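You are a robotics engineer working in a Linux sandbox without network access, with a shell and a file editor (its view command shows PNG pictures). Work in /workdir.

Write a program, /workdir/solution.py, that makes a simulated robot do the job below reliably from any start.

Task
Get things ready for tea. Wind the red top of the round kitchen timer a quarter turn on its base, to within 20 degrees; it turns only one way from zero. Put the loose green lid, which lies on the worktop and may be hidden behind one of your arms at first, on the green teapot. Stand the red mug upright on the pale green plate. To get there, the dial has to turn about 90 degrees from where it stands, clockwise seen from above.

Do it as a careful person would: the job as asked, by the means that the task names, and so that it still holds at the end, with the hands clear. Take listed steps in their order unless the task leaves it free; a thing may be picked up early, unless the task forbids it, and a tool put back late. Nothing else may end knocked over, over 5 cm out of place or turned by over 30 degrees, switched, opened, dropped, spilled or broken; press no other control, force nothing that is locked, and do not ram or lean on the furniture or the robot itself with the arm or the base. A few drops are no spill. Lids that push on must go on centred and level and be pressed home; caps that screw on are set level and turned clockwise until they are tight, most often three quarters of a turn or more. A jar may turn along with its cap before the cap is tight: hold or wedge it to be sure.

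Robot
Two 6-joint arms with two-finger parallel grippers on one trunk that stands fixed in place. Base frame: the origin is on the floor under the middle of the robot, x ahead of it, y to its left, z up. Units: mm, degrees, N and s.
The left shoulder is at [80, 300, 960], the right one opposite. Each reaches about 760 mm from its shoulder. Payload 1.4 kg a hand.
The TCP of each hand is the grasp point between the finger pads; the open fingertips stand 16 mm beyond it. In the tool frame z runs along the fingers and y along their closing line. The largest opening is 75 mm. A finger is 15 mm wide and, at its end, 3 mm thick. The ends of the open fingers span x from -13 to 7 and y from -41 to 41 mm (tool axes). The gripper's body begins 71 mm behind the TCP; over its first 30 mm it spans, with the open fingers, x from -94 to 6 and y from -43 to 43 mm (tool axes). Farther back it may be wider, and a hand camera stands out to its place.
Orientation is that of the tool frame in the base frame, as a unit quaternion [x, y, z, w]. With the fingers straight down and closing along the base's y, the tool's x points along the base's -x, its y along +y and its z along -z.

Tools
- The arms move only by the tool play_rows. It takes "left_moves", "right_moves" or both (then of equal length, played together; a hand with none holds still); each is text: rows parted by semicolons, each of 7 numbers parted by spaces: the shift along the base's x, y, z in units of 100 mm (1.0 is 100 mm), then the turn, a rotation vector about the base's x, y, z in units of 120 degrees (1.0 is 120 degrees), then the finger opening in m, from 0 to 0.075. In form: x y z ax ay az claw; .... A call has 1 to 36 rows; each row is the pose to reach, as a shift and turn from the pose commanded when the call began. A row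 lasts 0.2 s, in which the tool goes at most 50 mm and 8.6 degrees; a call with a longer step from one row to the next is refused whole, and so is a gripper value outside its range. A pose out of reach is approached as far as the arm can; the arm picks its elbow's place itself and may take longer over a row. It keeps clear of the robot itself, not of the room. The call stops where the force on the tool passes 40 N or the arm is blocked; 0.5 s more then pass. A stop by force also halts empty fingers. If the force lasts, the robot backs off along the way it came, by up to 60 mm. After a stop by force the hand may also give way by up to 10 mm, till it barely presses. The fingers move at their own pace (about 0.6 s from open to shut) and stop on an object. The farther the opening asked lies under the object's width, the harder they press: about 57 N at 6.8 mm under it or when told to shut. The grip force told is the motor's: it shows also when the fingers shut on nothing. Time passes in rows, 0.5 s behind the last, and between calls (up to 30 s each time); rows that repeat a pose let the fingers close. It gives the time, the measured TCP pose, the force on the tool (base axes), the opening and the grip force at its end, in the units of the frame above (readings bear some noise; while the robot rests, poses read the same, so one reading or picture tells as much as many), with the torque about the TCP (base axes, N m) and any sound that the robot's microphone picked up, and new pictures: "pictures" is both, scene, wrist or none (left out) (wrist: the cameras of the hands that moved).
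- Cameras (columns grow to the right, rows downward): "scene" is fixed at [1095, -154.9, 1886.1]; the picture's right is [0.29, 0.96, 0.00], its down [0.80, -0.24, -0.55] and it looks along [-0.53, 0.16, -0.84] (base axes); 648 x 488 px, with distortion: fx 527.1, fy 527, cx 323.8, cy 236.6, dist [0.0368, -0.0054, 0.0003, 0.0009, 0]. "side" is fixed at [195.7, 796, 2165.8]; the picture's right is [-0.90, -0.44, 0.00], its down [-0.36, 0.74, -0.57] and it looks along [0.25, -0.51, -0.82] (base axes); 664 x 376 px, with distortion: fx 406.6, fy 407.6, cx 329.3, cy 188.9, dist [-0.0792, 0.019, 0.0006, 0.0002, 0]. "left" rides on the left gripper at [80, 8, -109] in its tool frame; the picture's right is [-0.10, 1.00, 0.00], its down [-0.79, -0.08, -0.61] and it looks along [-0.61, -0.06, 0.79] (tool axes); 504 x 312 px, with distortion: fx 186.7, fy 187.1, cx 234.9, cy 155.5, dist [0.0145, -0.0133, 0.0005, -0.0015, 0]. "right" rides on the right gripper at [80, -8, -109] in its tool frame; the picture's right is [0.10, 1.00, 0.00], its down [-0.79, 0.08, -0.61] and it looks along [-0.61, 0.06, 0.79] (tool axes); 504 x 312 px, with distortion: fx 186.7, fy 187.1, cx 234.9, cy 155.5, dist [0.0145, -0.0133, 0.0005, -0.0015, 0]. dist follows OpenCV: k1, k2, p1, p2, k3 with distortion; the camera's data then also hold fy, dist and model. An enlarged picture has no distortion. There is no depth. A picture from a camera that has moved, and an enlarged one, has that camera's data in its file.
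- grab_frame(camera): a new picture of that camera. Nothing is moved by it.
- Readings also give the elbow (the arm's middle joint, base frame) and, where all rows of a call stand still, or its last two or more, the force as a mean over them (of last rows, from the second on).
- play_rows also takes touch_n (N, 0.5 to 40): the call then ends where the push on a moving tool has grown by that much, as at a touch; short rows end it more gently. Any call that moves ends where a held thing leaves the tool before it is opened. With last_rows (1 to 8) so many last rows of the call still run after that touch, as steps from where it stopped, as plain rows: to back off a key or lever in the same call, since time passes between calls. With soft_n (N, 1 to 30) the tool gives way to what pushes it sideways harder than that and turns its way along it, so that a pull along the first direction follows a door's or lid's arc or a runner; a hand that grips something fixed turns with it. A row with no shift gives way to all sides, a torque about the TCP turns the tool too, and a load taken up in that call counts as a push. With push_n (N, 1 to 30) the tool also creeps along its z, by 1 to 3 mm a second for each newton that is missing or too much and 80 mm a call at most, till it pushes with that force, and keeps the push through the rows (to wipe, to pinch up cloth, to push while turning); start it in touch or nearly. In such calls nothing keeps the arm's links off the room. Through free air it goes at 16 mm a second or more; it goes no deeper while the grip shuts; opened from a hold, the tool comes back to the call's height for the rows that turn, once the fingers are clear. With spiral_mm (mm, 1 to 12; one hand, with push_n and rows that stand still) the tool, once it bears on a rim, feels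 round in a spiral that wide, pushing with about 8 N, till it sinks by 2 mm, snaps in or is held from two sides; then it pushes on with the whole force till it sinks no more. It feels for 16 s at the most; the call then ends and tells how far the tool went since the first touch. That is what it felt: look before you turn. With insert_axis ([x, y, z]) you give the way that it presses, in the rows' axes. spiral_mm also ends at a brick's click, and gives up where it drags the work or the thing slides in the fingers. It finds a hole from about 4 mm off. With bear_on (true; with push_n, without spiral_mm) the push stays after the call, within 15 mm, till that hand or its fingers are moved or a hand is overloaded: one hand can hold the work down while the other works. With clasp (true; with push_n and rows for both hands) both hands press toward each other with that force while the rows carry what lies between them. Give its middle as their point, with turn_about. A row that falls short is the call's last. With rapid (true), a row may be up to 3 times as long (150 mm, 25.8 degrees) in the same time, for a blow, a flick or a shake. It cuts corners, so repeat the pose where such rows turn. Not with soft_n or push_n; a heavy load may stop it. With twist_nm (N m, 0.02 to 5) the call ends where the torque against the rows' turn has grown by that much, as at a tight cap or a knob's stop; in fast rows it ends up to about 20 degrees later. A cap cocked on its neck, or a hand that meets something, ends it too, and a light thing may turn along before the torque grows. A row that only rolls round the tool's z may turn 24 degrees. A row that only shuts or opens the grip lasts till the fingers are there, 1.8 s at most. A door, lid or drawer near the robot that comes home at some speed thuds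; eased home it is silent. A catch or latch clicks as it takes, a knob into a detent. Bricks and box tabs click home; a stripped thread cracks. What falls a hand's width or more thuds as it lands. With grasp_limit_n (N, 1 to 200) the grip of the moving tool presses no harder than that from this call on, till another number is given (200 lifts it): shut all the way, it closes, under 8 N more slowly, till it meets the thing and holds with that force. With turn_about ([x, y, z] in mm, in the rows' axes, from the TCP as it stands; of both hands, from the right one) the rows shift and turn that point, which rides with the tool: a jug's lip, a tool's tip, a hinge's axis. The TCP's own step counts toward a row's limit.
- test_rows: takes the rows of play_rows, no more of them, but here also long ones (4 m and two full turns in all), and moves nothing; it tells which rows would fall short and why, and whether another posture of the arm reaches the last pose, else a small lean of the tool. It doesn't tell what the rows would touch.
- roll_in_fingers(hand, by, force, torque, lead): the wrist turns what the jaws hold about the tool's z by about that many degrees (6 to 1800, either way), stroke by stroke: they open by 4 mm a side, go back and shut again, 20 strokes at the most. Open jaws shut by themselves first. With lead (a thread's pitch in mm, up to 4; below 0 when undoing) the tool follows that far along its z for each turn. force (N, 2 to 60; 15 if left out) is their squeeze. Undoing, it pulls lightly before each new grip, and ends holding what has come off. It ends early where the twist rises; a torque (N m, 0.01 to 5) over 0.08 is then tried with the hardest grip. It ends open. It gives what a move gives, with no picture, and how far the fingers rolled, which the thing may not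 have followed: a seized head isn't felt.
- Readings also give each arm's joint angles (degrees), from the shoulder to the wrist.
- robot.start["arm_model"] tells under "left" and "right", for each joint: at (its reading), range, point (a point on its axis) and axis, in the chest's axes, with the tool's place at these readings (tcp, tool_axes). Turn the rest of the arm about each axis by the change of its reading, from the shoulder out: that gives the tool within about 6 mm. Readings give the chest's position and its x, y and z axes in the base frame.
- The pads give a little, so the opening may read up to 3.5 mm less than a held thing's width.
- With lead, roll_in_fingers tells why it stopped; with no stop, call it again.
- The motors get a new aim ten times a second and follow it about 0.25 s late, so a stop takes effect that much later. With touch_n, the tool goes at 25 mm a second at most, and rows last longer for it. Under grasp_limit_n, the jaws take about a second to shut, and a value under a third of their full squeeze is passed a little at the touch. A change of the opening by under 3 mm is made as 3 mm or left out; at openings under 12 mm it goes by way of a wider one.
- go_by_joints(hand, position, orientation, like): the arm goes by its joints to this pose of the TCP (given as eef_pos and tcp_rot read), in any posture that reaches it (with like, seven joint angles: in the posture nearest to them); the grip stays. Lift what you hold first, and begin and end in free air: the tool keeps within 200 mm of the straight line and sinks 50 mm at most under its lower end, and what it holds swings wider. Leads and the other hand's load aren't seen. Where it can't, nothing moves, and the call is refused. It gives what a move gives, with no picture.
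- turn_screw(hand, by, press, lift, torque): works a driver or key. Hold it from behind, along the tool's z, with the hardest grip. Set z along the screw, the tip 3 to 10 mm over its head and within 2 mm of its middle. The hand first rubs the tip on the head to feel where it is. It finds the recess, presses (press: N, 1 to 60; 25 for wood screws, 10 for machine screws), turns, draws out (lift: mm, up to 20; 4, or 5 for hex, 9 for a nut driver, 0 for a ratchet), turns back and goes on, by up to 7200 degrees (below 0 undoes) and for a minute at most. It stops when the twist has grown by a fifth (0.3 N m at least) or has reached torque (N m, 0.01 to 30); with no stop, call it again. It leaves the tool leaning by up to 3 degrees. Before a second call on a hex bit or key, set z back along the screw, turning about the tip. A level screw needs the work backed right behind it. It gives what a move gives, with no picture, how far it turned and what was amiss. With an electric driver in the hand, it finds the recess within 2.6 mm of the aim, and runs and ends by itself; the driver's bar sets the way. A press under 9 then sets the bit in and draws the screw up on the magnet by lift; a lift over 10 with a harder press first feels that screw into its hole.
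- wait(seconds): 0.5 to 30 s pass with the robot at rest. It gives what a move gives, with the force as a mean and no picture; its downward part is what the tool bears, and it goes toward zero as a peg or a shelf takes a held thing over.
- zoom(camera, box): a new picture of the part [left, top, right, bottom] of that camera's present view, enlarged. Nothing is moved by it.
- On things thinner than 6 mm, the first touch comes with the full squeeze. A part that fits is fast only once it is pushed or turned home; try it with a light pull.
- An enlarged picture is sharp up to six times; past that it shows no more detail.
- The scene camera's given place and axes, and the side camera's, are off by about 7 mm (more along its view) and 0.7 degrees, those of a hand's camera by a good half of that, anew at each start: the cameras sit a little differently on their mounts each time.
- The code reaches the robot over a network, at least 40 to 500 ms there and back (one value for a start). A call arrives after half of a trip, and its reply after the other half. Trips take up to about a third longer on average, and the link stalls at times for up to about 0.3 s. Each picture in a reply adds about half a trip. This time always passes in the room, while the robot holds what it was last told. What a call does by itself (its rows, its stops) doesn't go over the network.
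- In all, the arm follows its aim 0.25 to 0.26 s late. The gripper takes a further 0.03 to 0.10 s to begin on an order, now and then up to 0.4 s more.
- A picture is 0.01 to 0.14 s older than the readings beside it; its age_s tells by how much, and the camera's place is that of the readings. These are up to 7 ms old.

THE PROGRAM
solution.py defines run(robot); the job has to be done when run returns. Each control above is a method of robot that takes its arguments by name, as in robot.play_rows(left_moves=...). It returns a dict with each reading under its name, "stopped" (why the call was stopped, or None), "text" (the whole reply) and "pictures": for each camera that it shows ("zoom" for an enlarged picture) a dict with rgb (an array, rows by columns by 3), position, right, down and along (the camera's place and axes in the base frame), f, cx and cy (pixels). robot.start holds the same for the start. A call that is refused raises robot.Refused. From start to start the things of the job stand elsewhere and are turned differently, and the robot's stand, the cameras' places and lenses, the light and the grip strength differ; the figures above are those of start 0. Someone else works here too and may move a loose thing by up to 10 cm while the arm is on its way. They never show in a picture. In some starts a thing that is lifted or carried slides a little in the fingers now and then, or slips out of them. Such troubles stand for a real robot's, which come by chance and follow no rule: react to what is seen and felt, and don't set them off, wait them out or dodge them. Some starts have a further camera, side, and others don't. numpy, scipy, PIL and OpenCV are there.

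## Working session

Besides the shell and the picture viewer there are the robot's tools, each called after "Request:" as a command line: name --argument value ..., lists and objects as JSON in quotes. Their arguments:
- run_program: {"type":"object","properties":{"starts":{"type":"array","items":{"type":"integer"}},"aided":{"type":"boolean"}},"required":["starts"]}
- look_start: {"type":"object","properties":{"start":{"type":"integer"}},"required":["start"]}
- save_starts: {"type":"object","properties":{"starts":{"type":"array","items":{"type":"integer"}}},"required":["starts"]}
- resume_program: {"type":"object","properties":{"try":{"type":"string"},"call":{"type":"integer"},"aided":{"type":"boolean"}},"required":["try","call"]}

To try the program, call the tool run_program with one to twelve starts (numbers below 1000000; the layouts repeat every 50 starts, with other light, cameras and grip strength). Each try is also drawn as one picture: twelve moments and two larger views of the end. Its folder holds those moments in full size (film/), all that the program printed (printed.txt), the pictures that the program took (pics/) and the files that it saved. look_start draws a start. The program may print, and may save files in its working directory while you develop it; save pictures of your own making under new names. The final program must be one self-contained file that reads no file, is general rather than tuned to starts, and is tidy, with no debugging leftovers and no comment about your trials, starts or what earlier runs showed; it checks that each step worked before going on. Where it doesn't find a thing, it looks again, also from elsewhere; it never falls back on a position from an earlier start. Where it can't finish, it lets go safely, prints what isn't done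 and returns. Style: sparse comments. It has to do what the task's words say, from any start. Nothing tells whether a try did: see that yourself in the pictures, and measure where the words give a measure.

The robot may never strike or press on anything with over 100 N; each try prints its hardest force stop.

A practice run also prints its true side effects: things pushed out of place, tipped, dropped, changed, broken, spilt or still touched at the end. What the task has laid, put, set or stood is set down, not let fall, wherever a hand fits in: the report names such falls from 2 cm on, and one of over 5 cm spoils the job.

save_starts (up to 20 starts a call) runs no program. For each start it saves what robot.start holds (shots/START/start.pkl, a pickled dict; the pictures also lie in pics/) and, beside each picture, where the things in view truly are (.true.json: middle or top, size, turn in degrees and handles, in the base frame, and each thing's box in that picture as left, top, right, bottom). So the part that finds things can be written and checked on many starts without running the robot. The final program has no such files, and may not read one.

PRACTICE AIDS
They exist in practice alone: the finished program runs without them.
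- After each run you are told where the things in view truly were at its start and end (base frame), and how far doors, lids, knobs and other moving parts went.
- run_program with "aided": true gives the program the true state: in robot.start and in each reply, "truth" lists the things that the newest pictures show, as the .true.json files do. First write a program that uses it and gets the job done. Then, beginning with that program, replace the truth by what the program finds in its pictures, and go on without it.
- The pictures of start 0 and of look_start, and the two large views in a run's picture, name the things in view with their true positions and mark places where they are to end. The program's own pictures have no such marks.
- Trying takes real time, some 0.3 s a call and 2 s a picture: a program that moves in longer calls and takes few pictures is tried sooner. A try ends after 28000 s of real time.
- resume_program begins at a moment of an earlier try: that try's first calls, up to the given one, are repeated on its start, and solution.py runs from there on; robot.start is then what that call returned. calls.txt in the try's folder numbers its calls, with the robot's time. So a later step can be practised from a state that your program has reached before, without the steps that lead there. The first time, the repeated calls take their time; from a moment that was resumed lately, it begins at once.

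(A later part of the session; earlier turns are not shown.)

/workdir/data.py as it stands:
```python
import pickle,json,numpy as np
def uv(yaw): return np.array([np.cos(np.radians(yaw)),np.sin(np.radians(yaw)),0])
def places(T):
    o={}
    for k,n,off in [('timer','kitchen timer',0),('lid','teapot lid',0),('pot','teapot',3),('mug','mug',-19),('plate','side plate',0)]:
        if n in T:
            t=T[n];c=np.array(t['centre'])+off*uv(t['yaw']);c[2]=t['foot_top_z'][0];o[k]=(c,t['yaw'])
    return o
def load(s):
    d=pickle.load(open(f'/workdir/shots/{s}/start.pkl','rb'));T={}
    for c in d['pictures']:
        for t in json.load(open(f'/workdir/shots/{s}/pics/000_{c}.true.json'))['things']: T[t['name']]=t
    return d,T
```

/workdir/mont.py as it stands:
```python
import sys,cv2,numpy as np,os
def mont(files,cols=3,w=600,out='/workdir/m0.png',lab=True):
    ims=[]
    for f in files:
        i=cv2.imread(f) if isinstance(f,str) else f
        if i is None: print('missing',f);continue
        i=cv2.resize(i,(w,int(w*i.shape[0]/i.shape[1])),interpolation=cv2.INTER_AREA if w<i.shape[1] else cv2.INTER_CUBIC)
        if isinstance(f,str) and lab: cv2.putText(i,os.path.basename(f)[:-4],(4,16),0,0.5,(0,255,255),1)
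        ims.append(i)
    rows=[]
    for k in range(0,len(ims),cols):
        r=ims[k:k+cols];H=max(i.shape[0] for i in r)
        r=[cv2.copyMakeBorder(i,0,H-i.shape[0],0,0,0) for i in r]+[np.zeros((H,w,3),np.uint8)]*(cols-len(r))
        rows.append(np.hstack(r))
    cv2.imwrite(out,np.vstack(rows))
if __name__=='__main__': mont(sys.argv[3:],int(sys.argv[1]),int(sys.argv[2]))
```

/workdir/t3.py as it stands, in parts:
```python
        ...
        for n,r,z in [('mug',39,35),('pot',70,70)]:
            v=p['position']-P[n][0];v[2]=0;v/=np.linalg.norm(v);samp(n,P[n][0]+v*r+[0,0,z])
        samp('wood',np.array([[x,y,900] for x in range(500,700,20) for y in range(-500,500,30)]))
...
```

```bash
cd /workdir; mkdir -p src; cat > src/a_head.py <<'E'
"""Get things ready for tea: wind the timer, put the lid on the teapot, stand the mug on the plate.

The fixed cameras find the things. Each hand then measures them against its own fingertips by
fitting their outlines, since the arms' readings are off by some millimetres and degrees.
Units are mm, degrees and N. A thing's place is the middle of its underside.
"""
import cv2
import numpy as np
from scipy.spatial.transform import Rotation

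UP = np.array([0.0, 0.0, 1.0])
WORKTOP = 900.0


class Trouble(Exception):
    pass


def unit(v):
    return v / np.linalg.norm(v, axis=-1, keepdims=True)


def heading(deg):
    a = np.radians(deg)
    return np.stack([np.cos(a), np.sin(a), np.zeros_like(a)], -1)


def bearing(v):
    return np.degrees(np.arctan2(v[..., 1], v[..., 0]))


def wrap(deg):
    return (deg + 180.0) % 360.0 - 180.0


def turn(rotvec_deg):
    return Rotation.from_rotvec(np.radians(rotvec_deg)).as_matrix()


def turn_of(matrix):
    return np.degrees(Rotation.from_matrix(matrix).as_rotvec())


def tilt_of(rot):
    return np.degrees(np.arccos(np.clip(rot[2, 2], -1, 1)))


def flat(v):
    return np.linalg.norm(np.asarray(v)[..., :2], axis=-1)


def ramp(x, lo, hi):
    return np.clip((x - lo) / (hi - lo), 0.0, 1.0)


def ring(r, z, n=72):
    return r * heading(np.arange(n) * 360.0 / n) + z * UP


E
cat > src/b_shapes.py <<'E'
class Shape:
    """A round thing: convex parts as (radius, height) profiles, and rings that show as edges."""

    def __init__(self, colour, parts, rings=(), open_below=False):
        self.colour, self.rings, self.open_below = colour, rings, open_below
        self.parts = [np.vstack([ring(r, z) for r, z in part]) for part in parts]
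        rz = np.vstack(parts)
        self.radius, self.top = rz[:, 0].max(), rz[:, 1].max()
        self.middle = UP * (rz[:, 1].min() + self.top) / 2


SHAPES = {
    "timer": Shape("red", [[(31.3, 51), (31, 54), (29, 58), (24, 61), (20, 62)]], [(31.3, 51, -1)], True),
    "lid": Shape("green", [[(43, 10.5), (43, 13), (35, 17), (20, 22), (8, 25)], [(34, 0), (35, 10)],
                           [(8, 31), (10, 34), (10, 37), (7, 40)]]),
    "pot": Shape("green", [[(42, 0), (50, 8), (62, 30), (69, 55), (70, 70), (67, 90), (58, 105), (44, 114)],
                           [(42, 115), (42, 119)]]),
    "mug": Shape("red", [[(36, 0), (39, 4), (39, 95)]], [(36.5, 95, 1)]),
    "plate": Shape("pale", [[(99, 20), (100, 19)]]),
}


E
cat > src/c_vision.py <<'E'
class View:
    """A picture with its camera, which may be set right by a turn about a pivot and a shift."""

    def __init__(self, pic, shift=0.0, rot=np.eye(3), pivot=0.0):
        self.rgb = np.asarray(pic["rgb"])
        self.eye = pivot + rot @ (np.asarray(pic["position"], float) + shift - pivot)
        self.axes = np.array([pic["right"], pic["down"], pic["along"]], float) @ rot.T
        self.f = np.array([pic["f"], pic.get("fy", pic["f"])], float)
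        self.centre = np.array([pic["cx"], pic["cy"]], float)
        self.dist = np.asarray(pic.get("dist", np.zeros(5)), float)
        self.size = np.array(self.rgb.shape[1::-1])
        log = np.log(cv2.GaussianBlur(self.rgb.astype(np.float32), (0, 0), 0.8) + 12.0)
        self.tones = np.dstack([log[..., 0] - log[..., 1], log[..., 2] - log[..., 1], 0.5 * log.mean(2)])

    def project(self, points):
        d = (points - self.eye) @ self.axes.T
        depth = np.maximum(d[..., 2], 1.0)
        x, y = np.clip(d[..., 0] / depth, -2, 2), np.clip(d[..., 1] / depth, -2, 2)
        k1, k2, p1, p2, k3 = self.dist
        r2 = x * x + y * y
        k = 1 + r2 * (k1 + r2 * (k2 + r2 * k3))
        xy = [x * k + 2 * p1 * x * y + p2 * (r2 + 2 * x * x), y * k + p1 * (r2 + 2 * y * y) + 2 * p2 * x * y]
        return np.stack(xy, -1) * self.f + self.centre

    def scale(self, point):
        return self.f[0] / max((point - self.eye) @ self.axes[2], 1.0)

    def holds(self, px):
        return np.all((px >= 1) & (px <= self.size - 2), -1)

    def sample(self, px, image=None):
        px = px.astype(np.float32)
        return cv2.remap(self.tones if image is None else image, px[..., 0], px[..., 1], cv2.INTER_LINEAR,
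                         borderMode=cv2.BORDER_REPLICATE)


def likeness(tones, colour):
    red, blue, light = tones[..., 0], tones[..., 1], tones[..., 2]
    if colour == "red":
        return ramp(red + 0.8 * blue, 0.08, 0.3)
    if colour == "green":
        return ramp(-red - 0.35 * blue, 0.08, 0.22)
    if colour == "pale":
        return np.minimum(ramp(-red - 0.7 * blue, 0.08, 0.17), ramp(-red, -0.1, 0.0)) * ramp(light, 2.1, 2.3)
    return ramp(-light, -2.35, -2.05)


def outline(view, shape, pos, rot, count=140):
    """Points of the thing that lie on its outline, and the outward directions in the picture."""
    hulls, found = [], []
    for part in shape.parts:
        px = view.project(part @ rot.T + pos).astype(np.float32)
        order = cv2.convexHull(px, returnPoints=False)[:, 0]
        hulls.append((part[order], px[order]))
    step = max(sum(cv2.arcLength(px, True) for _, px in hulls) / count, 0.5)
    for i, (points, px) in enumerate(hulls):
        points, px = np.vstack([points, points[:1]]), np.vstack([px, px[:1]]).astype(float)
        edge = np.diff(px, axis=0)
        length = np.r_[0, np.cumsum(np.linalg.norm(edge, axis=1) + 1e-9)]
        at = np.arange(step / 2, length[-1], step)
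        k = np.searchsorted(length, at) - 1
        share = ((at - length[k]) / (length[k + 1] - length[k]))[:, None]
        p, u = points[k] + share * (points[k + 1] - points[k]), px[k] + share * edge[k]
        n = unit(edge[k] + 1e-9)[:, ::-1] * [1, -1]
        keep = p[:, 2] > shape.parts[i][:, 2].min() + 0.5 if shape.open_below else np.ones(len(p), bool)
        for j, (_, other) in enumerate(hulls):
            if j != i:
                keep &= np.array([cv2.pointPolygonTest(other, tuple(v), True) < -1.5 * step for v in u], bool)
        found.append((p[keep], n[keep]))
    eye = rot.T @ (view.eye - pos)
    for r, z, side in shape.rings:
        p = ring(r, z)
        p = p[(unit(p - z * UP) * unit((eye - p) * [1, 1, 0])).sum(1) > 0.2]
        if side < 0 or eye[2] > z + 0.12 * flat(eye):
            u = view.project(p @ rot.T + pos)
            n = unit(view.project((p + 0.01 * np.cross(UP, p)) @ rot.T + pos) - u)[:, ::-1] * [1, -1]
            away = view.project((p + side * UP) @ rot.T + pos) - u
            found.append((p, n * np.sign((n * away).sum(1))[:, None]))
    return np.vstack([p for p, _ in found]), np.vstack([n for _, n in found])


def edges(view, px, normals, span, colour):
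    """Offset and strength of the best edge within span pixels along each normal."""
    step = max(span / 12.0, 0.5)
    reach, width = int(np.ceil(span / step)), max(int(round(max(span / 4.0, 1.5) / step)), 2)
    offsets = np.arange(-reach - 2 * width, reach + 2 * width + 1) * step
    line = view.sample(px[:, None] + normals[:, None] * offsets[:, None])
    total = np.concatenate([np.zeros_like(line[:, :1]), np.cumsum(line, 1)], 1)
    i = np.arange(2 * reach + 1) + 2 * width
    inner, outer = (total[:, i] - total[:, i - width]) / width, (total[:, i + width + 1] - total[:, i + 1]) / width
    deep = (total[:, i] - total[:, i - 2 * width]) / (2 * width)
    far = (total[:, i + 2 * width + 1] - total[:, i + width + 1]) / width
    gate = (0.25 + 0.75 * likeness(deep, colour)) * (1.0 - 0.6 * likeness(far, colour))
    strength = np.linalg.norm(inner - outer, axis=2) * gate
    score = strength * (1.0 - 0.4 * (offsets[i] / span) ** 2)
    rows, best = np.arange(len(px)), np.clip(score.argmax(1), 1, len(i) - 2)
    a, b, c = (strength[rows, best + k] for k in (-1, 0, 1))
    nudge = np.clip(0.5 * (a - c) / np.minimum(a - 2 * b + c, -1e-6), -1, 1)
    return offsets[i][best] + nudge * step, b * view.holds(px)


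class Fit:
    def __init__(self, pos, rot=np.eye(3), support=0.0, cov=None):
        self.pos, self.rot, self.support, self.cov = pos, rot, support, cov


def fit_outline(view, shape, pos, rot, slack, spans, hidden=None):
    """Move the thing onto its edges. slack: how far x, y, z (mm) and the two tilts (deg) may be off."""
    middle, change = pos + rot @ shape.middle, np.zeros(5)
    prior = np.diag(1.0 / np.square(slack))

    def pose(v):
        tilted = turn([v[3], v[4], 0.0]) @ rot
        return middle + v[:3] - tilted @ shape.middle, tilted

    def place(points, v):
        p, r = pose(v)
        return points @ r.T + p

    for span_mm in spans:
        points, normals = outline(view, shape, *pose(change))
        px = view.project(place(points, change))
        seen = view.holds(px) if hidden is None else view.holds(px) & ~hidden(view, px)
        if seen.sum() < 12:
            return Fit(pos, rot)
        scale = view.scale(middle + change[:3])
        span = max(span_mm * scale, 2.5)
        found, strength = edges(view, px[seen], normals[seen], span, shape.colour)
        jac = np.stack([((view.project(place(points, change + 0.1 * e)) - px) * normals).sum(1)[seen] / 0.1
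                        for e in np.eye(5)], 1)
        step, noise = np.zeros(5), max(0.5 * span, 1.2 * scale)
        for tolerance in (1.0, 0.6, 0.4, 0.3):
            miss = found - jac @ step
            weight = ramp(strength, 0.02, 0.12) / (1 + (miss / (tolerance * span)) ** 2) ** 2 / noise ** 2
            info = (jac.T * weight) @ jac + prior
            step = np.linalg.solve(info, jac.T @ (weight * found) - prior @ change)
        change += step
    good = (np.abs(found - jac @ step) < max(0.6 * scale, 1.2)) & (strength > 0.04)
    return Fit(*pose(change), good.sum() / max(seen.sum(), 0.5 * len(seen)), np.linalg.inv(info))


def scan(view, shape, places, rot=np.eye(3)):
    """How well the thing's colour ends at its outline, for each of some neighbouring places."""
    here = places.mean(0)
    points, normals = outline(view, shape, here, rot, 36)
    out = normals @ view.axes[:2] * max(0.12 * shape.radius, 1.5 / view.scale(here))
    points = points @ rot.T
    core = 0.5 * (points + rot @ shape.middle)
    colour = likeness(view.tones, shape.colour).astype(np.float32)
    levels = []
    for offsets in (points - out, points + out, core):
        px = view.project(places[:, None] + offsets)
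        levels.append(view.sample(px, colour) * view.holds(px))
    return (levels[0] * (1.0 - levels[1])).mean(1) * (0.6 + 0.4 * levels[2].mean(1))


E
cat > dbg.py <<'E'
import pickle,glob
exec(''.join(open(f).read() for f in sorted(glob.glob('/workdir/src/[a-c]_*.py'))))
from data import *
from mont import mont
np.set_printoptions(precision=2,suppress=True,linewidth=200)
def draw(view,shape,fit,img=None,col=(0,255,255),z=1):
    img=cv2.resize(view.rgb[:,:,::-1].copy(),None,fx=z,fy=z) if img is None else img
    p,n=outline(view,shape,fit.pos,fit.rot)
    for u in view.project(p@fit.rot.T+fit.pos): cv2.circle(img,tuple(np.round(((u+.5)*z-.5)*8).astype(int)),8,col,-1,cv2.LINE_AA,3)
    return img
def grid(c,view,lat,vert,dep):
    a=unit((c-view.eye)*[1,1,0]);b=np.cross(UP,a)
    g=np.stack(np.meshgrid(np.arange(-lat,lat+1,3.),np.arange(-vert,vert+1,3.),np.arange(-dep,dep+1,10.)),-1).reshape(-1,3)
    return c+g@np.array([b,UP,a])
E
cat > t4.py <<'E'
from dbg import *
log={n:(p,s,T) for n,p,s,T in pickle.load(open('runs/011_start0/log.pkl','rb'))}
ims=[];fits={}
for n,k in [('w_timer','timer'),('w_mug0','mug'),('w_mug','mug'),('w_plate0','plate'),('w_pot0','pot'),('w_pot','pot'),('w_lid0','lid'),('w_lid1','lid'),('w_lid3','lid'),
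  ('scene_dial','timer'),('scene_teapotlid','lid'),('scene_teapot','pot'),('scene_mug','mug'),('scene_sideplate','plate'),('side_dial','timer'),('side_teapotlid','lid'),('side_teapot','pot'),('side_mug','mug'),('side_sideplate','plate')]:
    p,s,T=log[n];v=View(p);c=places(T)[k][0];sh=SHAPES[k]
    if n=='w_lid3': c=np.array([659,-387,931.])
    g=grid(c,v,24,24 if n[0]=='w' else 0,20);sc=scan(v,sh,g);c0=g[sc.argmax()]
    f=fit_outline(v,sh,c0,np.eye(3),[20,20,20,5,5] if n[0]=='w' else [20,20,.01,.01,.01],[6,4,3,2,2,1.5])
    print(n,'scan %.2f'%sc.max(),c0-c,'fit',f.pos-c,turn_of(f.rot),'%.2f'%f.support,np.sqrt(np.diag(f.cov)))
    ims.append(draw(v,sh,f,z=2));fits[n]=(k,p,f.pos,f.rot)
pickle.dump(fits,open('fits.pkl','wb'))
mont(ims[:9],3,660)
E
python3 t4.py
```

```text
w_timer scan 1.00 [ 11.62   1.03 -15.  ] fit [ 11.5    2.79 -14.6 ] [2.59 0.79 0.  ] 1.00 [1.92 0.94 0.2  0.51 0.55]
w_mug0 scan 0.72 [  9.94  -1.06 -18.  ] fit [  5.03   2.93 -15.48] [1.46 1.42 0.  ] 0.76 [1.21 0.26 0.43 0.45 0.4 ]
w_mug scan 0.95 [  9.95  -1.04 -12.  ] fit [  7.3   -0.87 -14.62] [1.51 1.59 0.  ] 0.84 [0.71 0.19 0.52 0.42 1.16]
w_plate0 scan 1.00 [ 11.08  -3.62 -24.  ] fit [  0.48  -1.21 -16.22] [1.47 2.82 0.  ] 0.99 [0.49 0.21 0.33 0.13 0.14]
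w_pot0 scan 0.82 [ -1.27  11.59 -15.  ] fit [ -4.01  10.91 -24.79] [0.09 0.58 0.  ] 0.27 [1.41 2.04 1.89 3.97 3.78]
w_pot scan 0.68 [ 17.38 -11.79  -9.  ] fit [26.71 -6.61 -8.71] [-1.43 -1.75  0.  ] 0.19 [1.19 1.94 1.16 3.12 3.13]Traceback (most recent call last):
  File "/workdir/t4.py", line 8, in <module>
    g=grid(c,v,24,24 if n[0]=='w' else 0,20);sc=scan(v,sh,g);c0=g[sc.argmax()]
                                                ~~~~^^^^^^^^
  File "<string>", line 234, in scan
  File "<string>", line 114, in sample
cv2.error: OpenCV(4.12.0) /io/opencv/modules/imgproc/src/imgwarp.cpp:1703: error: (-215:Assertion failed) !_map1.empty() in function 'remap'
```

View /workdir/m0.png

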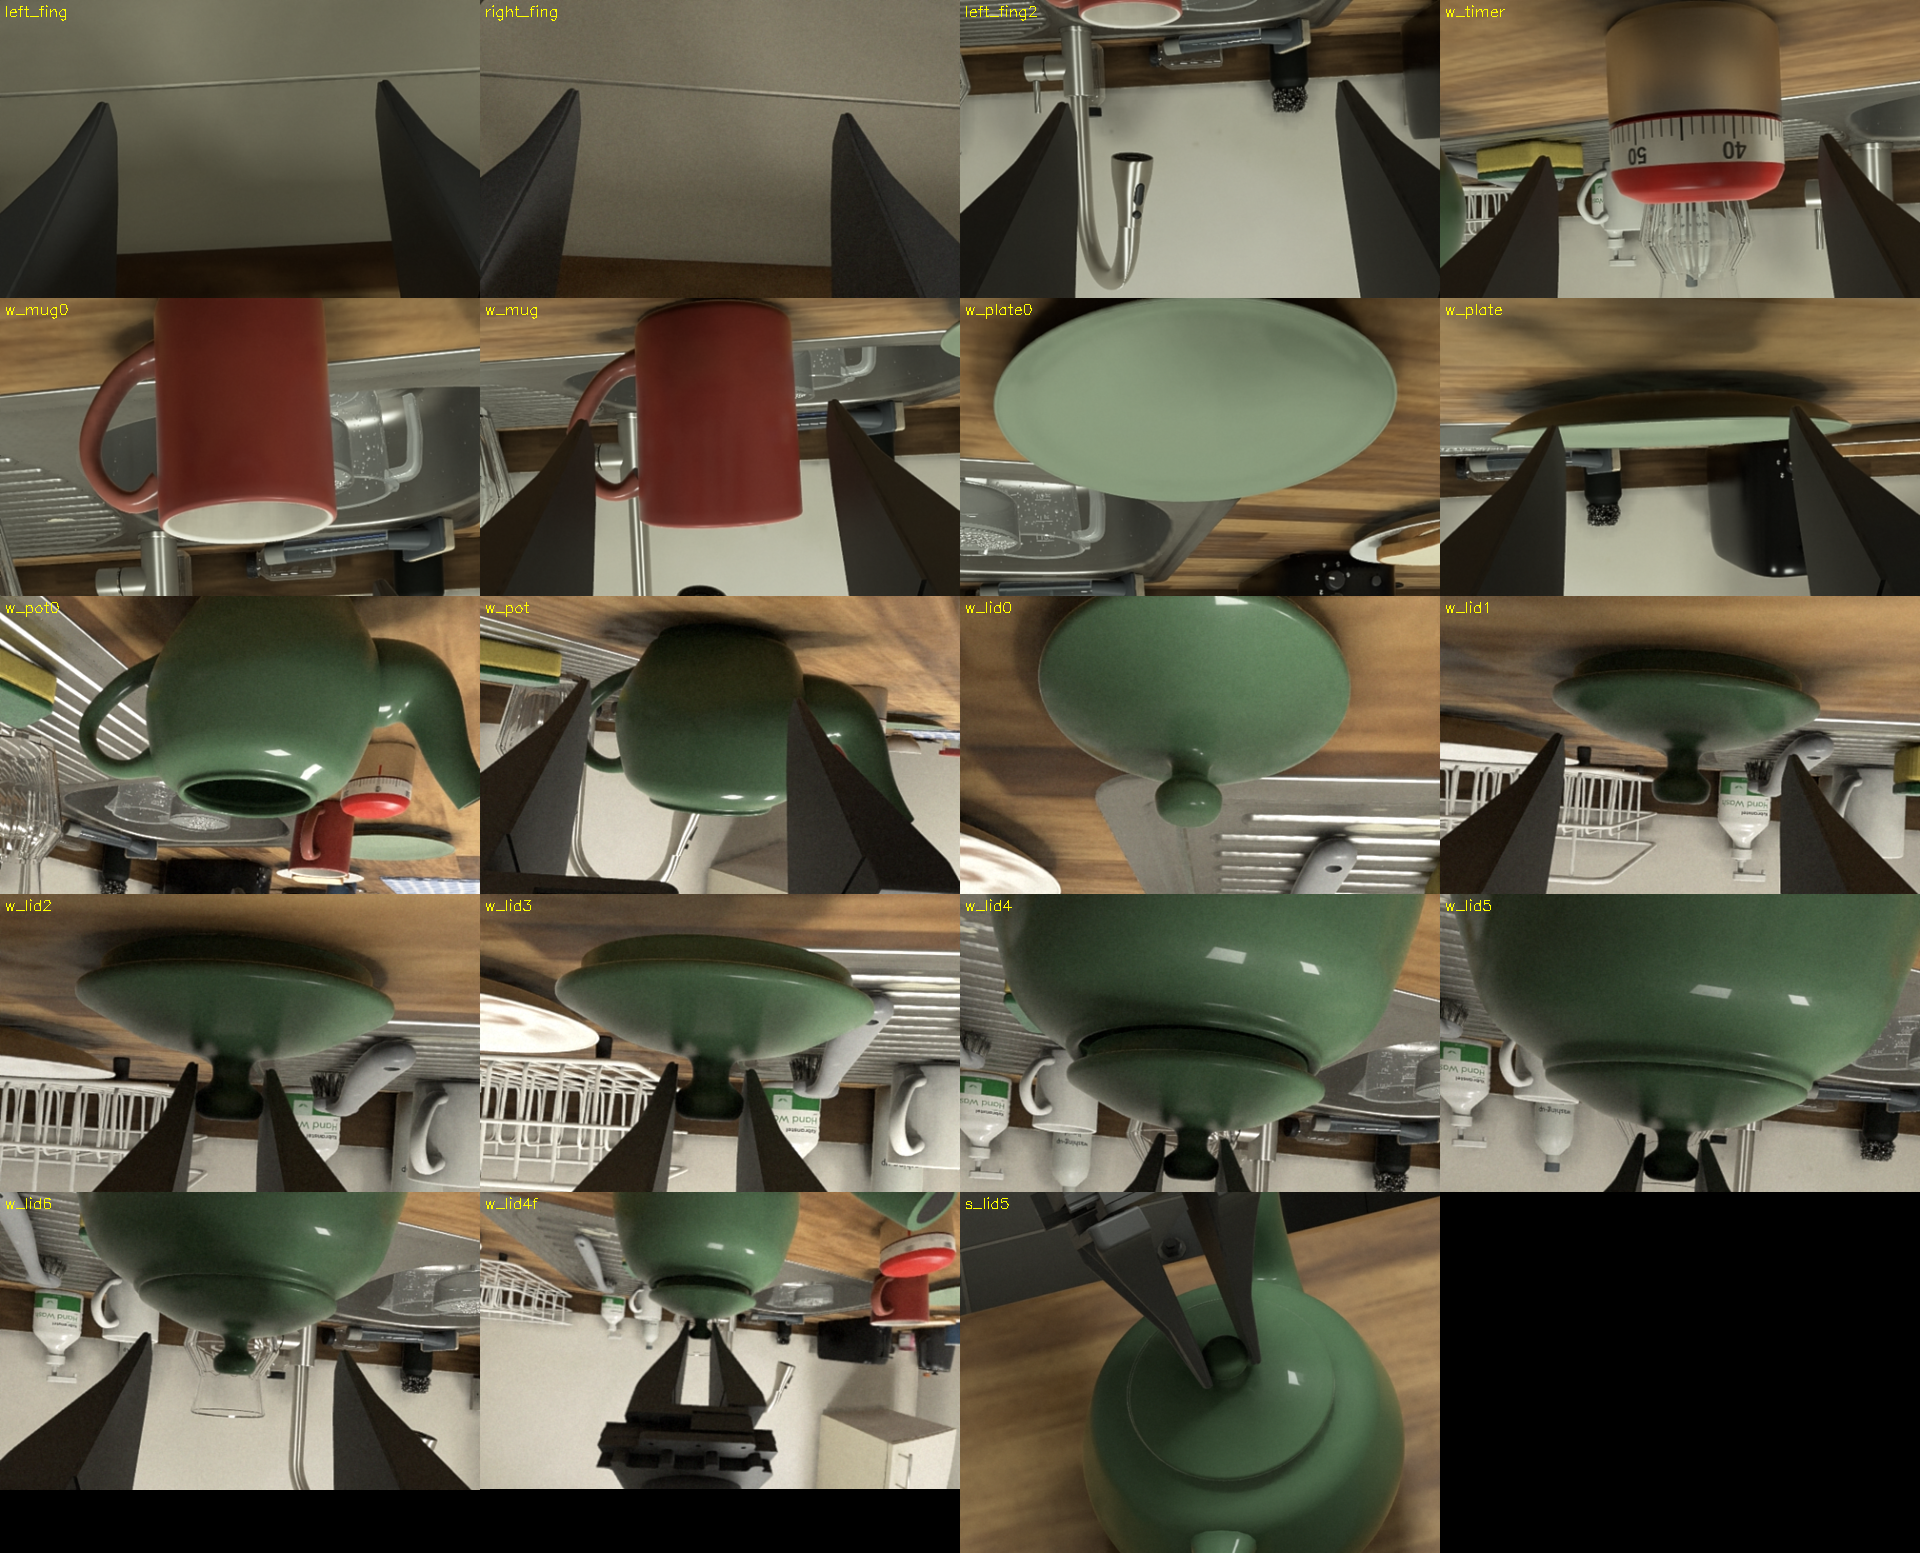

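```bash
cd /workdir && ls && cat src/a_head.py src/b_shapes.py src/c_vision.py
```

```text
ana3.py
data.py
dbg.py
exp1.py
exp2.py
exp3.py
exp4.py
exp5.py
exp6.py
kin.py
kin0.py
lib0.py
lib1.py
m0.png
m1.png
m2.png
m3.png
m4.png
mont.py
pics
runs
shots
solution.py
src
start0
t1.py
t2.py
t3.py
t4.py
"""Get things ready for tea: wind the timer, put the lid on the teapot, stand the mug on the plate.

The fixed cameras find the things. Each hand then measures them against its own fingertips by
fitting their outlines, since the arms' readings are off by some millimetres and degrees.
Units are mm, degrees and N. A thing's place is the middle of its underside.
"""
import cv2
import numpy as np
from scipy.spatial.transform import Rotation

UP = np.array([0.0, 0.0, 1.0])
WORKTOP = 900.0


class Trouble(Exception):
    pass


def unit(v):
    return v / np.linalg.norm(v, axis=-1, keepdims=True)


def heading(deg):
    a = np.radians(deg)
    return np.stack([np.cos(a), np.sin(a), np.zeros_like(a)], -1)


def bearing(v):
    return np.degrees(np.arctan2(v[..., 1], v[..., 0]))


def wrap(deg):
    return (deg + 180.0) % 360.0 - 180.0


def turn(rotvec_deg):
    return Rotation.from_rotvec(np.radians(rotvec_deg)).as_matrix()


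def turn_of(matrix):
    return np.degrees(Rotation.from_matrix(matrix).as_rotvec())


def tilt_of(rot):
    return np.degrees(np.arccos(np.clip(rot[2, 2], -1, 1)))


def flat(v):
    return np.linalg.norm(np.asarray(v)[..., :2], axis=-1)


def ramp(x, lo, hi):
    return np.clip((x - lo) / (hi - lo), 0.0, 1.0)


def ring(r, z, n=72):
    return r * heading(np.arange(n) * 360.0 / n) + z * UP


class Shape:
    """A round thing: convex parts as (radius, height) profiles, and rings that show as edges."""

    def __init__(self, colour, parts, rings=(), open_below=False):
        self.colour, self.rings, self.open_below = colour, rings, open_below
        self.parts = [np.vstack([ring(r, z) for r, z in part]) for part in parts]
        rz = np.vstack(parts)
        self.radius, self.top = rz[:, 0].max(), rz[:, 1].max()
        self.middle = UP * (rz[:, 1].min() + self.top) / 2


SHAPES = {
    "timer": Shape("red", [[(31.3, 51), (31, 54), (29, 58), (24, 61), (20, 62)]], [(31.3, 51, -1)], True),
    "lid": Shape("green", [[(43, 10.5), (43, 13), (35, 17), (20, 22), (8, 25)], [(34, 0), (35, 10)],
                           [(8, 31), (10, 34), (10, 37), (7, 40)]]),
    "pot": Shape("green", [[(42, 0), (50, 8), (62, 30), (69, 55), (70, 70), (67, 90), (58, 105), (44, 114)],
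                           [(42, 115), (42, 119)]]),
    "mug": Shape("red", [[(36, 0), (39, 4), (39, 95)]], [(36.5, 95, 1)]),
    "plate": Shape("pale", [[(99, 20), (100, 19)]]),
}


class View:
    """A picture with its camera, which may be set right by a turn about a pivot and a shift."""

    def __init__(self, pic, shift=0.0, rot=np.eye(3), pivot=0.0):
        self.rgb = np.asarray(pic["rgb"])
        self.eye = pivot + rot @ (np.asarray(pic["position"], float) + shift - pivot)
        self.axes = np.array([pic["right"], pic["down"], pic["along"]], float) @ rot.T
        self.f = np.array([pic["f"], pic.get("fy", pic["f"])], float)
        self.centre = np.array([pic["cx"], pic["cy"]], float)
        self.dist = np.asarray(pic.get("dist", np.zeros(5)), float)
        self.size = np.array(self.rgb.shape[1::-1])
        log = np.log(cv2.GaussianBlur(self.rgb.astype(np.float32), (0, 0), 0.8) + 12.0)
        self.tones = np.dstack([log[..., 0] - log[..., 1], log[..., 2] - log[..., 1], 0.5 * log.mean(2)])

    def project(self, points):
        d = (points - self.eye) @ self.axes.T
        depth = np.maximum(d[..., 2], 1.0)
        x, y = np.clip(d[..., 0] / depth, -2, 2), np.clip(d[..., 1] / depth, -2, 2)
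        k1, k2, p1, p2, k3 = self.dist
        r2 = x * x + y * y
        k = 1 + r2 * (k1 + r2 * (k2 + r2 * k3))
        xy = [x * k + 2 * p1 * x * y + p2 * (r2 + 2 * x * x), y * k + p1 * (r2 + 2 * y * y) + 2 * p2 * x * y]
        return np.stack(xy, -1) * self.f + self.centre

    def scale(self, point):
        return self.f[0] / max((point - self.eye) @ self.axes[2], 1.0)

    def holds(self, px):
        return np.all((px >= 1) & (px <= self.size - 2), -1)

    def sample(self, px, image=None):
        px = px.astype(np.float32)
        return cv2.remap(self.tones if image is None else image, px[..., 0], px[..., 1], cv2.INTER_LINEAR,
                         borderMode=cv2.BORDER_REPLICATE)


def likeness(tones, colour):
    red, blue, light = tones[..., 0], tones[..., 1], tones[..., 2]
    if colour == "red":
        return ramp(red + 0.8 * blue, 0.08, 0.3)
    if colour == "green":
        return ramp(-red - 0.35 * blue, 0.08, 0.22)
    if colour == "pale":
        return np.minimum(ramp(-red - 0.7 * blue, 0.08, 0.17), ramp(-red, -0.1, 0.0)) * ramp(light, 2.1, 2.3)
    return ramp(-light, -2.35, -2.05)


def outline(view, shape, pos, rot, count=140):
    """Points of the thing that lie on its outline, and the outward directions in the picture."""
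    hulls, found = [], []
    for part in shape.parts:
        px = view.project(part @ rot.T + pos).astype(np.float32)
        order = cv2.convexHull(px, returnPoints=False)[:, 0]
        hulls.append((part[order], px[order]))
    step = max(sum(cv2.arcLength(px, True) for _, px in hulls) / count, 0.5)
    for i, (points, px) in enumerate(hulls):
        points, px = np.vstack([points, points[:1]]), np.vstack([px, px[:1]]).astype(float)
        edge = np.diff(px, axis=0)
        length = np.r_[0, np.cumsum(np.linalg.norm(edge, axis=1) + 1e-9)]
        at = np.arange(step / 2, length[-1], step)
        k = np.searchsorted(length, at) - 1
        share = ((at - length[k]) / (length[k + 1] - length[k]))[:, None]
        p, u = points[k] + share * (points[k + 1] - points[k]), px[k] + share * edge[k]
        n = unit(edge[k] + 1e-9)[:, ::-1] * [1, -1]
        keep = p[:, 2] > shape.parts[i][:, 2].min() + 0.5 if shape.open_below else np.ones(len(p), bool)
        for j, (_, other) in enumerate(hulls):
            if j != i:
                keep &= np.array([cv2.pointPolygonTest(other, tuple(v), True) < -1.5 * step for v in u], bool)
        found.append((p[keep], n[keep]))
    eye = rot.T @ (view.eye - pos)
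    for r, z, side in shape.rings:
        p = ring(r, z)
        p = p[(unit(p - z * UP) * unit((eye - p) * [1, 1, 0])).sum(1) > 0.2]
        if side < 0 or eye[2] > z + 0.12 * flat(eye):
            u = view.project(p @ rot.T + pos)
            n = unit(view.project((p + 0.01 * np.cross(UP, p)) @ rot.T + pos) - u)[:, ::-1] * [1, -1]
            away = view.project((p + side * UP) @ rot.T + pos) - u
            found.append((p, n * np.sign((n * away).sum(1))[:, None]))
    return np.vstack([p for p, _ in found]), np.vstack([n for _, n in found])


def edges(view, px, normals, span, colour):
    """Offset and strength of the best edge within span pixels along each normal."""
    step = max(span / 12.0, 0.5)
    reach, width = int(np.ceil(span / step)), max(int(round(max(span / 4.0, 1.5) / step)), 2)
    offsets = np.arange(-reach - 2 * width, reach + 2 * width + 1) * step
    line = view.sample(px[:, None] + normals[:, None] * offsets[:, None])
    total = np.concatenate([np.zeros_like(line[:, :1]), np.cumsum(line, 1)], 1)
    i = np.arange(2 * reach + 1) + 2 * width
    inner, outer = (total[:, i] - total[:, i - width]) / width, (total[:, i + width + 1] - total[:, i + 1]) / width
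    deep = (total[:, i] - total[:, i - 2 * width]) / (2 * width)
    far = (total[:, i + 2 * width + 1] - total[:, i + width + 1]) / width
    gate = (0.25 + 0.75 * likeness(deep, colour)) * (1.0 - 0.6 * likeness(far, colour))
    strength = np.linalg.norm(inner - outer, axis=2) * gate
    score = strength * (1.0 - 0.4 * (offsets[i] / span) ** 2)
    rows, best = np.arange(len(px)), np.clip(score.argmax(1), 1, len(i) - 2)
    a, b, c = (strength[rows, best + k] for k in (-1, 0, 1))
    nudge = np.clip(0.5 * (a - c) / np.minimum(a - 2 * b + c, -1e-6), -1, 1)
    return offsets[i][best] + nudge * step, b * view.holds(px)


class Fit:
    def __init__(self, pos, rot=np.eye(3), support=0.0, cov=None):
        self.pos, self.rot, self.support, self.cov = pos, rot, support, cov


def fit_outline(view, shape, pos, rot, slack, spans, hidden=None):
    """Move the thing onto its edges. slack: how far x, y, z (mm) and the two tilts (deg) may be off."""
    middle, change = pos + rot @ shape.middle, np.zeros(5)
    prior = np.diag(1.0 / np.square(slack))

    def pose(v):
        tilted = turn([v[3], v[4], 0.0]) @ rot
        return middle + v[:3] - tilted @ shape.middle, tilted

    def place(points, v):
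        p, r = pose(v)
        return points @ r.T + p

    for span_mm in spans:
        points, normals = outline(view, shape, *pose(change))
        px = view.project(place(points, change))
        seen = view.holds(px) if hidden is None else view.holds(px) & ~hidden(view, px)
        if seen.sum() < 12:
            return Fit(pos, rot)
        scale = view.scale(middle + change[:3])
        span = max(span_mm * scale, 2.5)
        found, strength = edges(view, px[seen], normals[seen], span, shape.colour)
        jac = np.stack([((view.project(place(points, change + 0.1 * e)) - px) * normals).sum(1)[seen] / 0.1
                        for e in np.eye(5)], 1)
        step, noise = np.zeros(5), max(0.5 * span, 1.2 * scale)
        for tolerance in (1.0, 0.6, 0.4, 0.3):
            miss = found - jac @ step
            weight = ramp(strength, 0.02, 0.12) / (1 + (miss / (tolerance * span)) ** 2) ** 2 / noise ** 2
            info = (jac.T * weight) @ jac + prior
            step = np.linalg.solve(info, jac.T @ (weight * found) - prior @ change)
        change += step
    good = (np.abs(found - jac @ step) < max(0.6 * scale, 1.2)) & (strength > 0.04)
    return Fit(*pose(change), good.sum() / max(seen.sum(), 0.5 * len(seen)), np.linalg.inv(info))


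def scan(view, shape, places, rot=np.eye(3)):
    """How well the thing's colour ends at its outline, for each of some neighbouring places."""
    here = places.mean(0)
    points, normals = outline(view, shape, here, rot, 36)
    out = normals @ view.axes[:2] * max(0.12 * shape.radius, 1.5 / view.scale(here))
    points = points @ rot.T
    core = 0.5 * (points + rot @ shape.middle)
    colour = likeness(view.tones, shape.colour).astype(np.float32)
    levels = []
    for offsets in (points - out, points + out, core):
        px = view.project(places[:, None] + offsets)
        levels.append(view.sample(px, colour) * view.holds(px))
    return (levels[0] * (1.0 - levels[1])).mean(1) * (0.6 + 0.4 * levels[2].mean(1))
```

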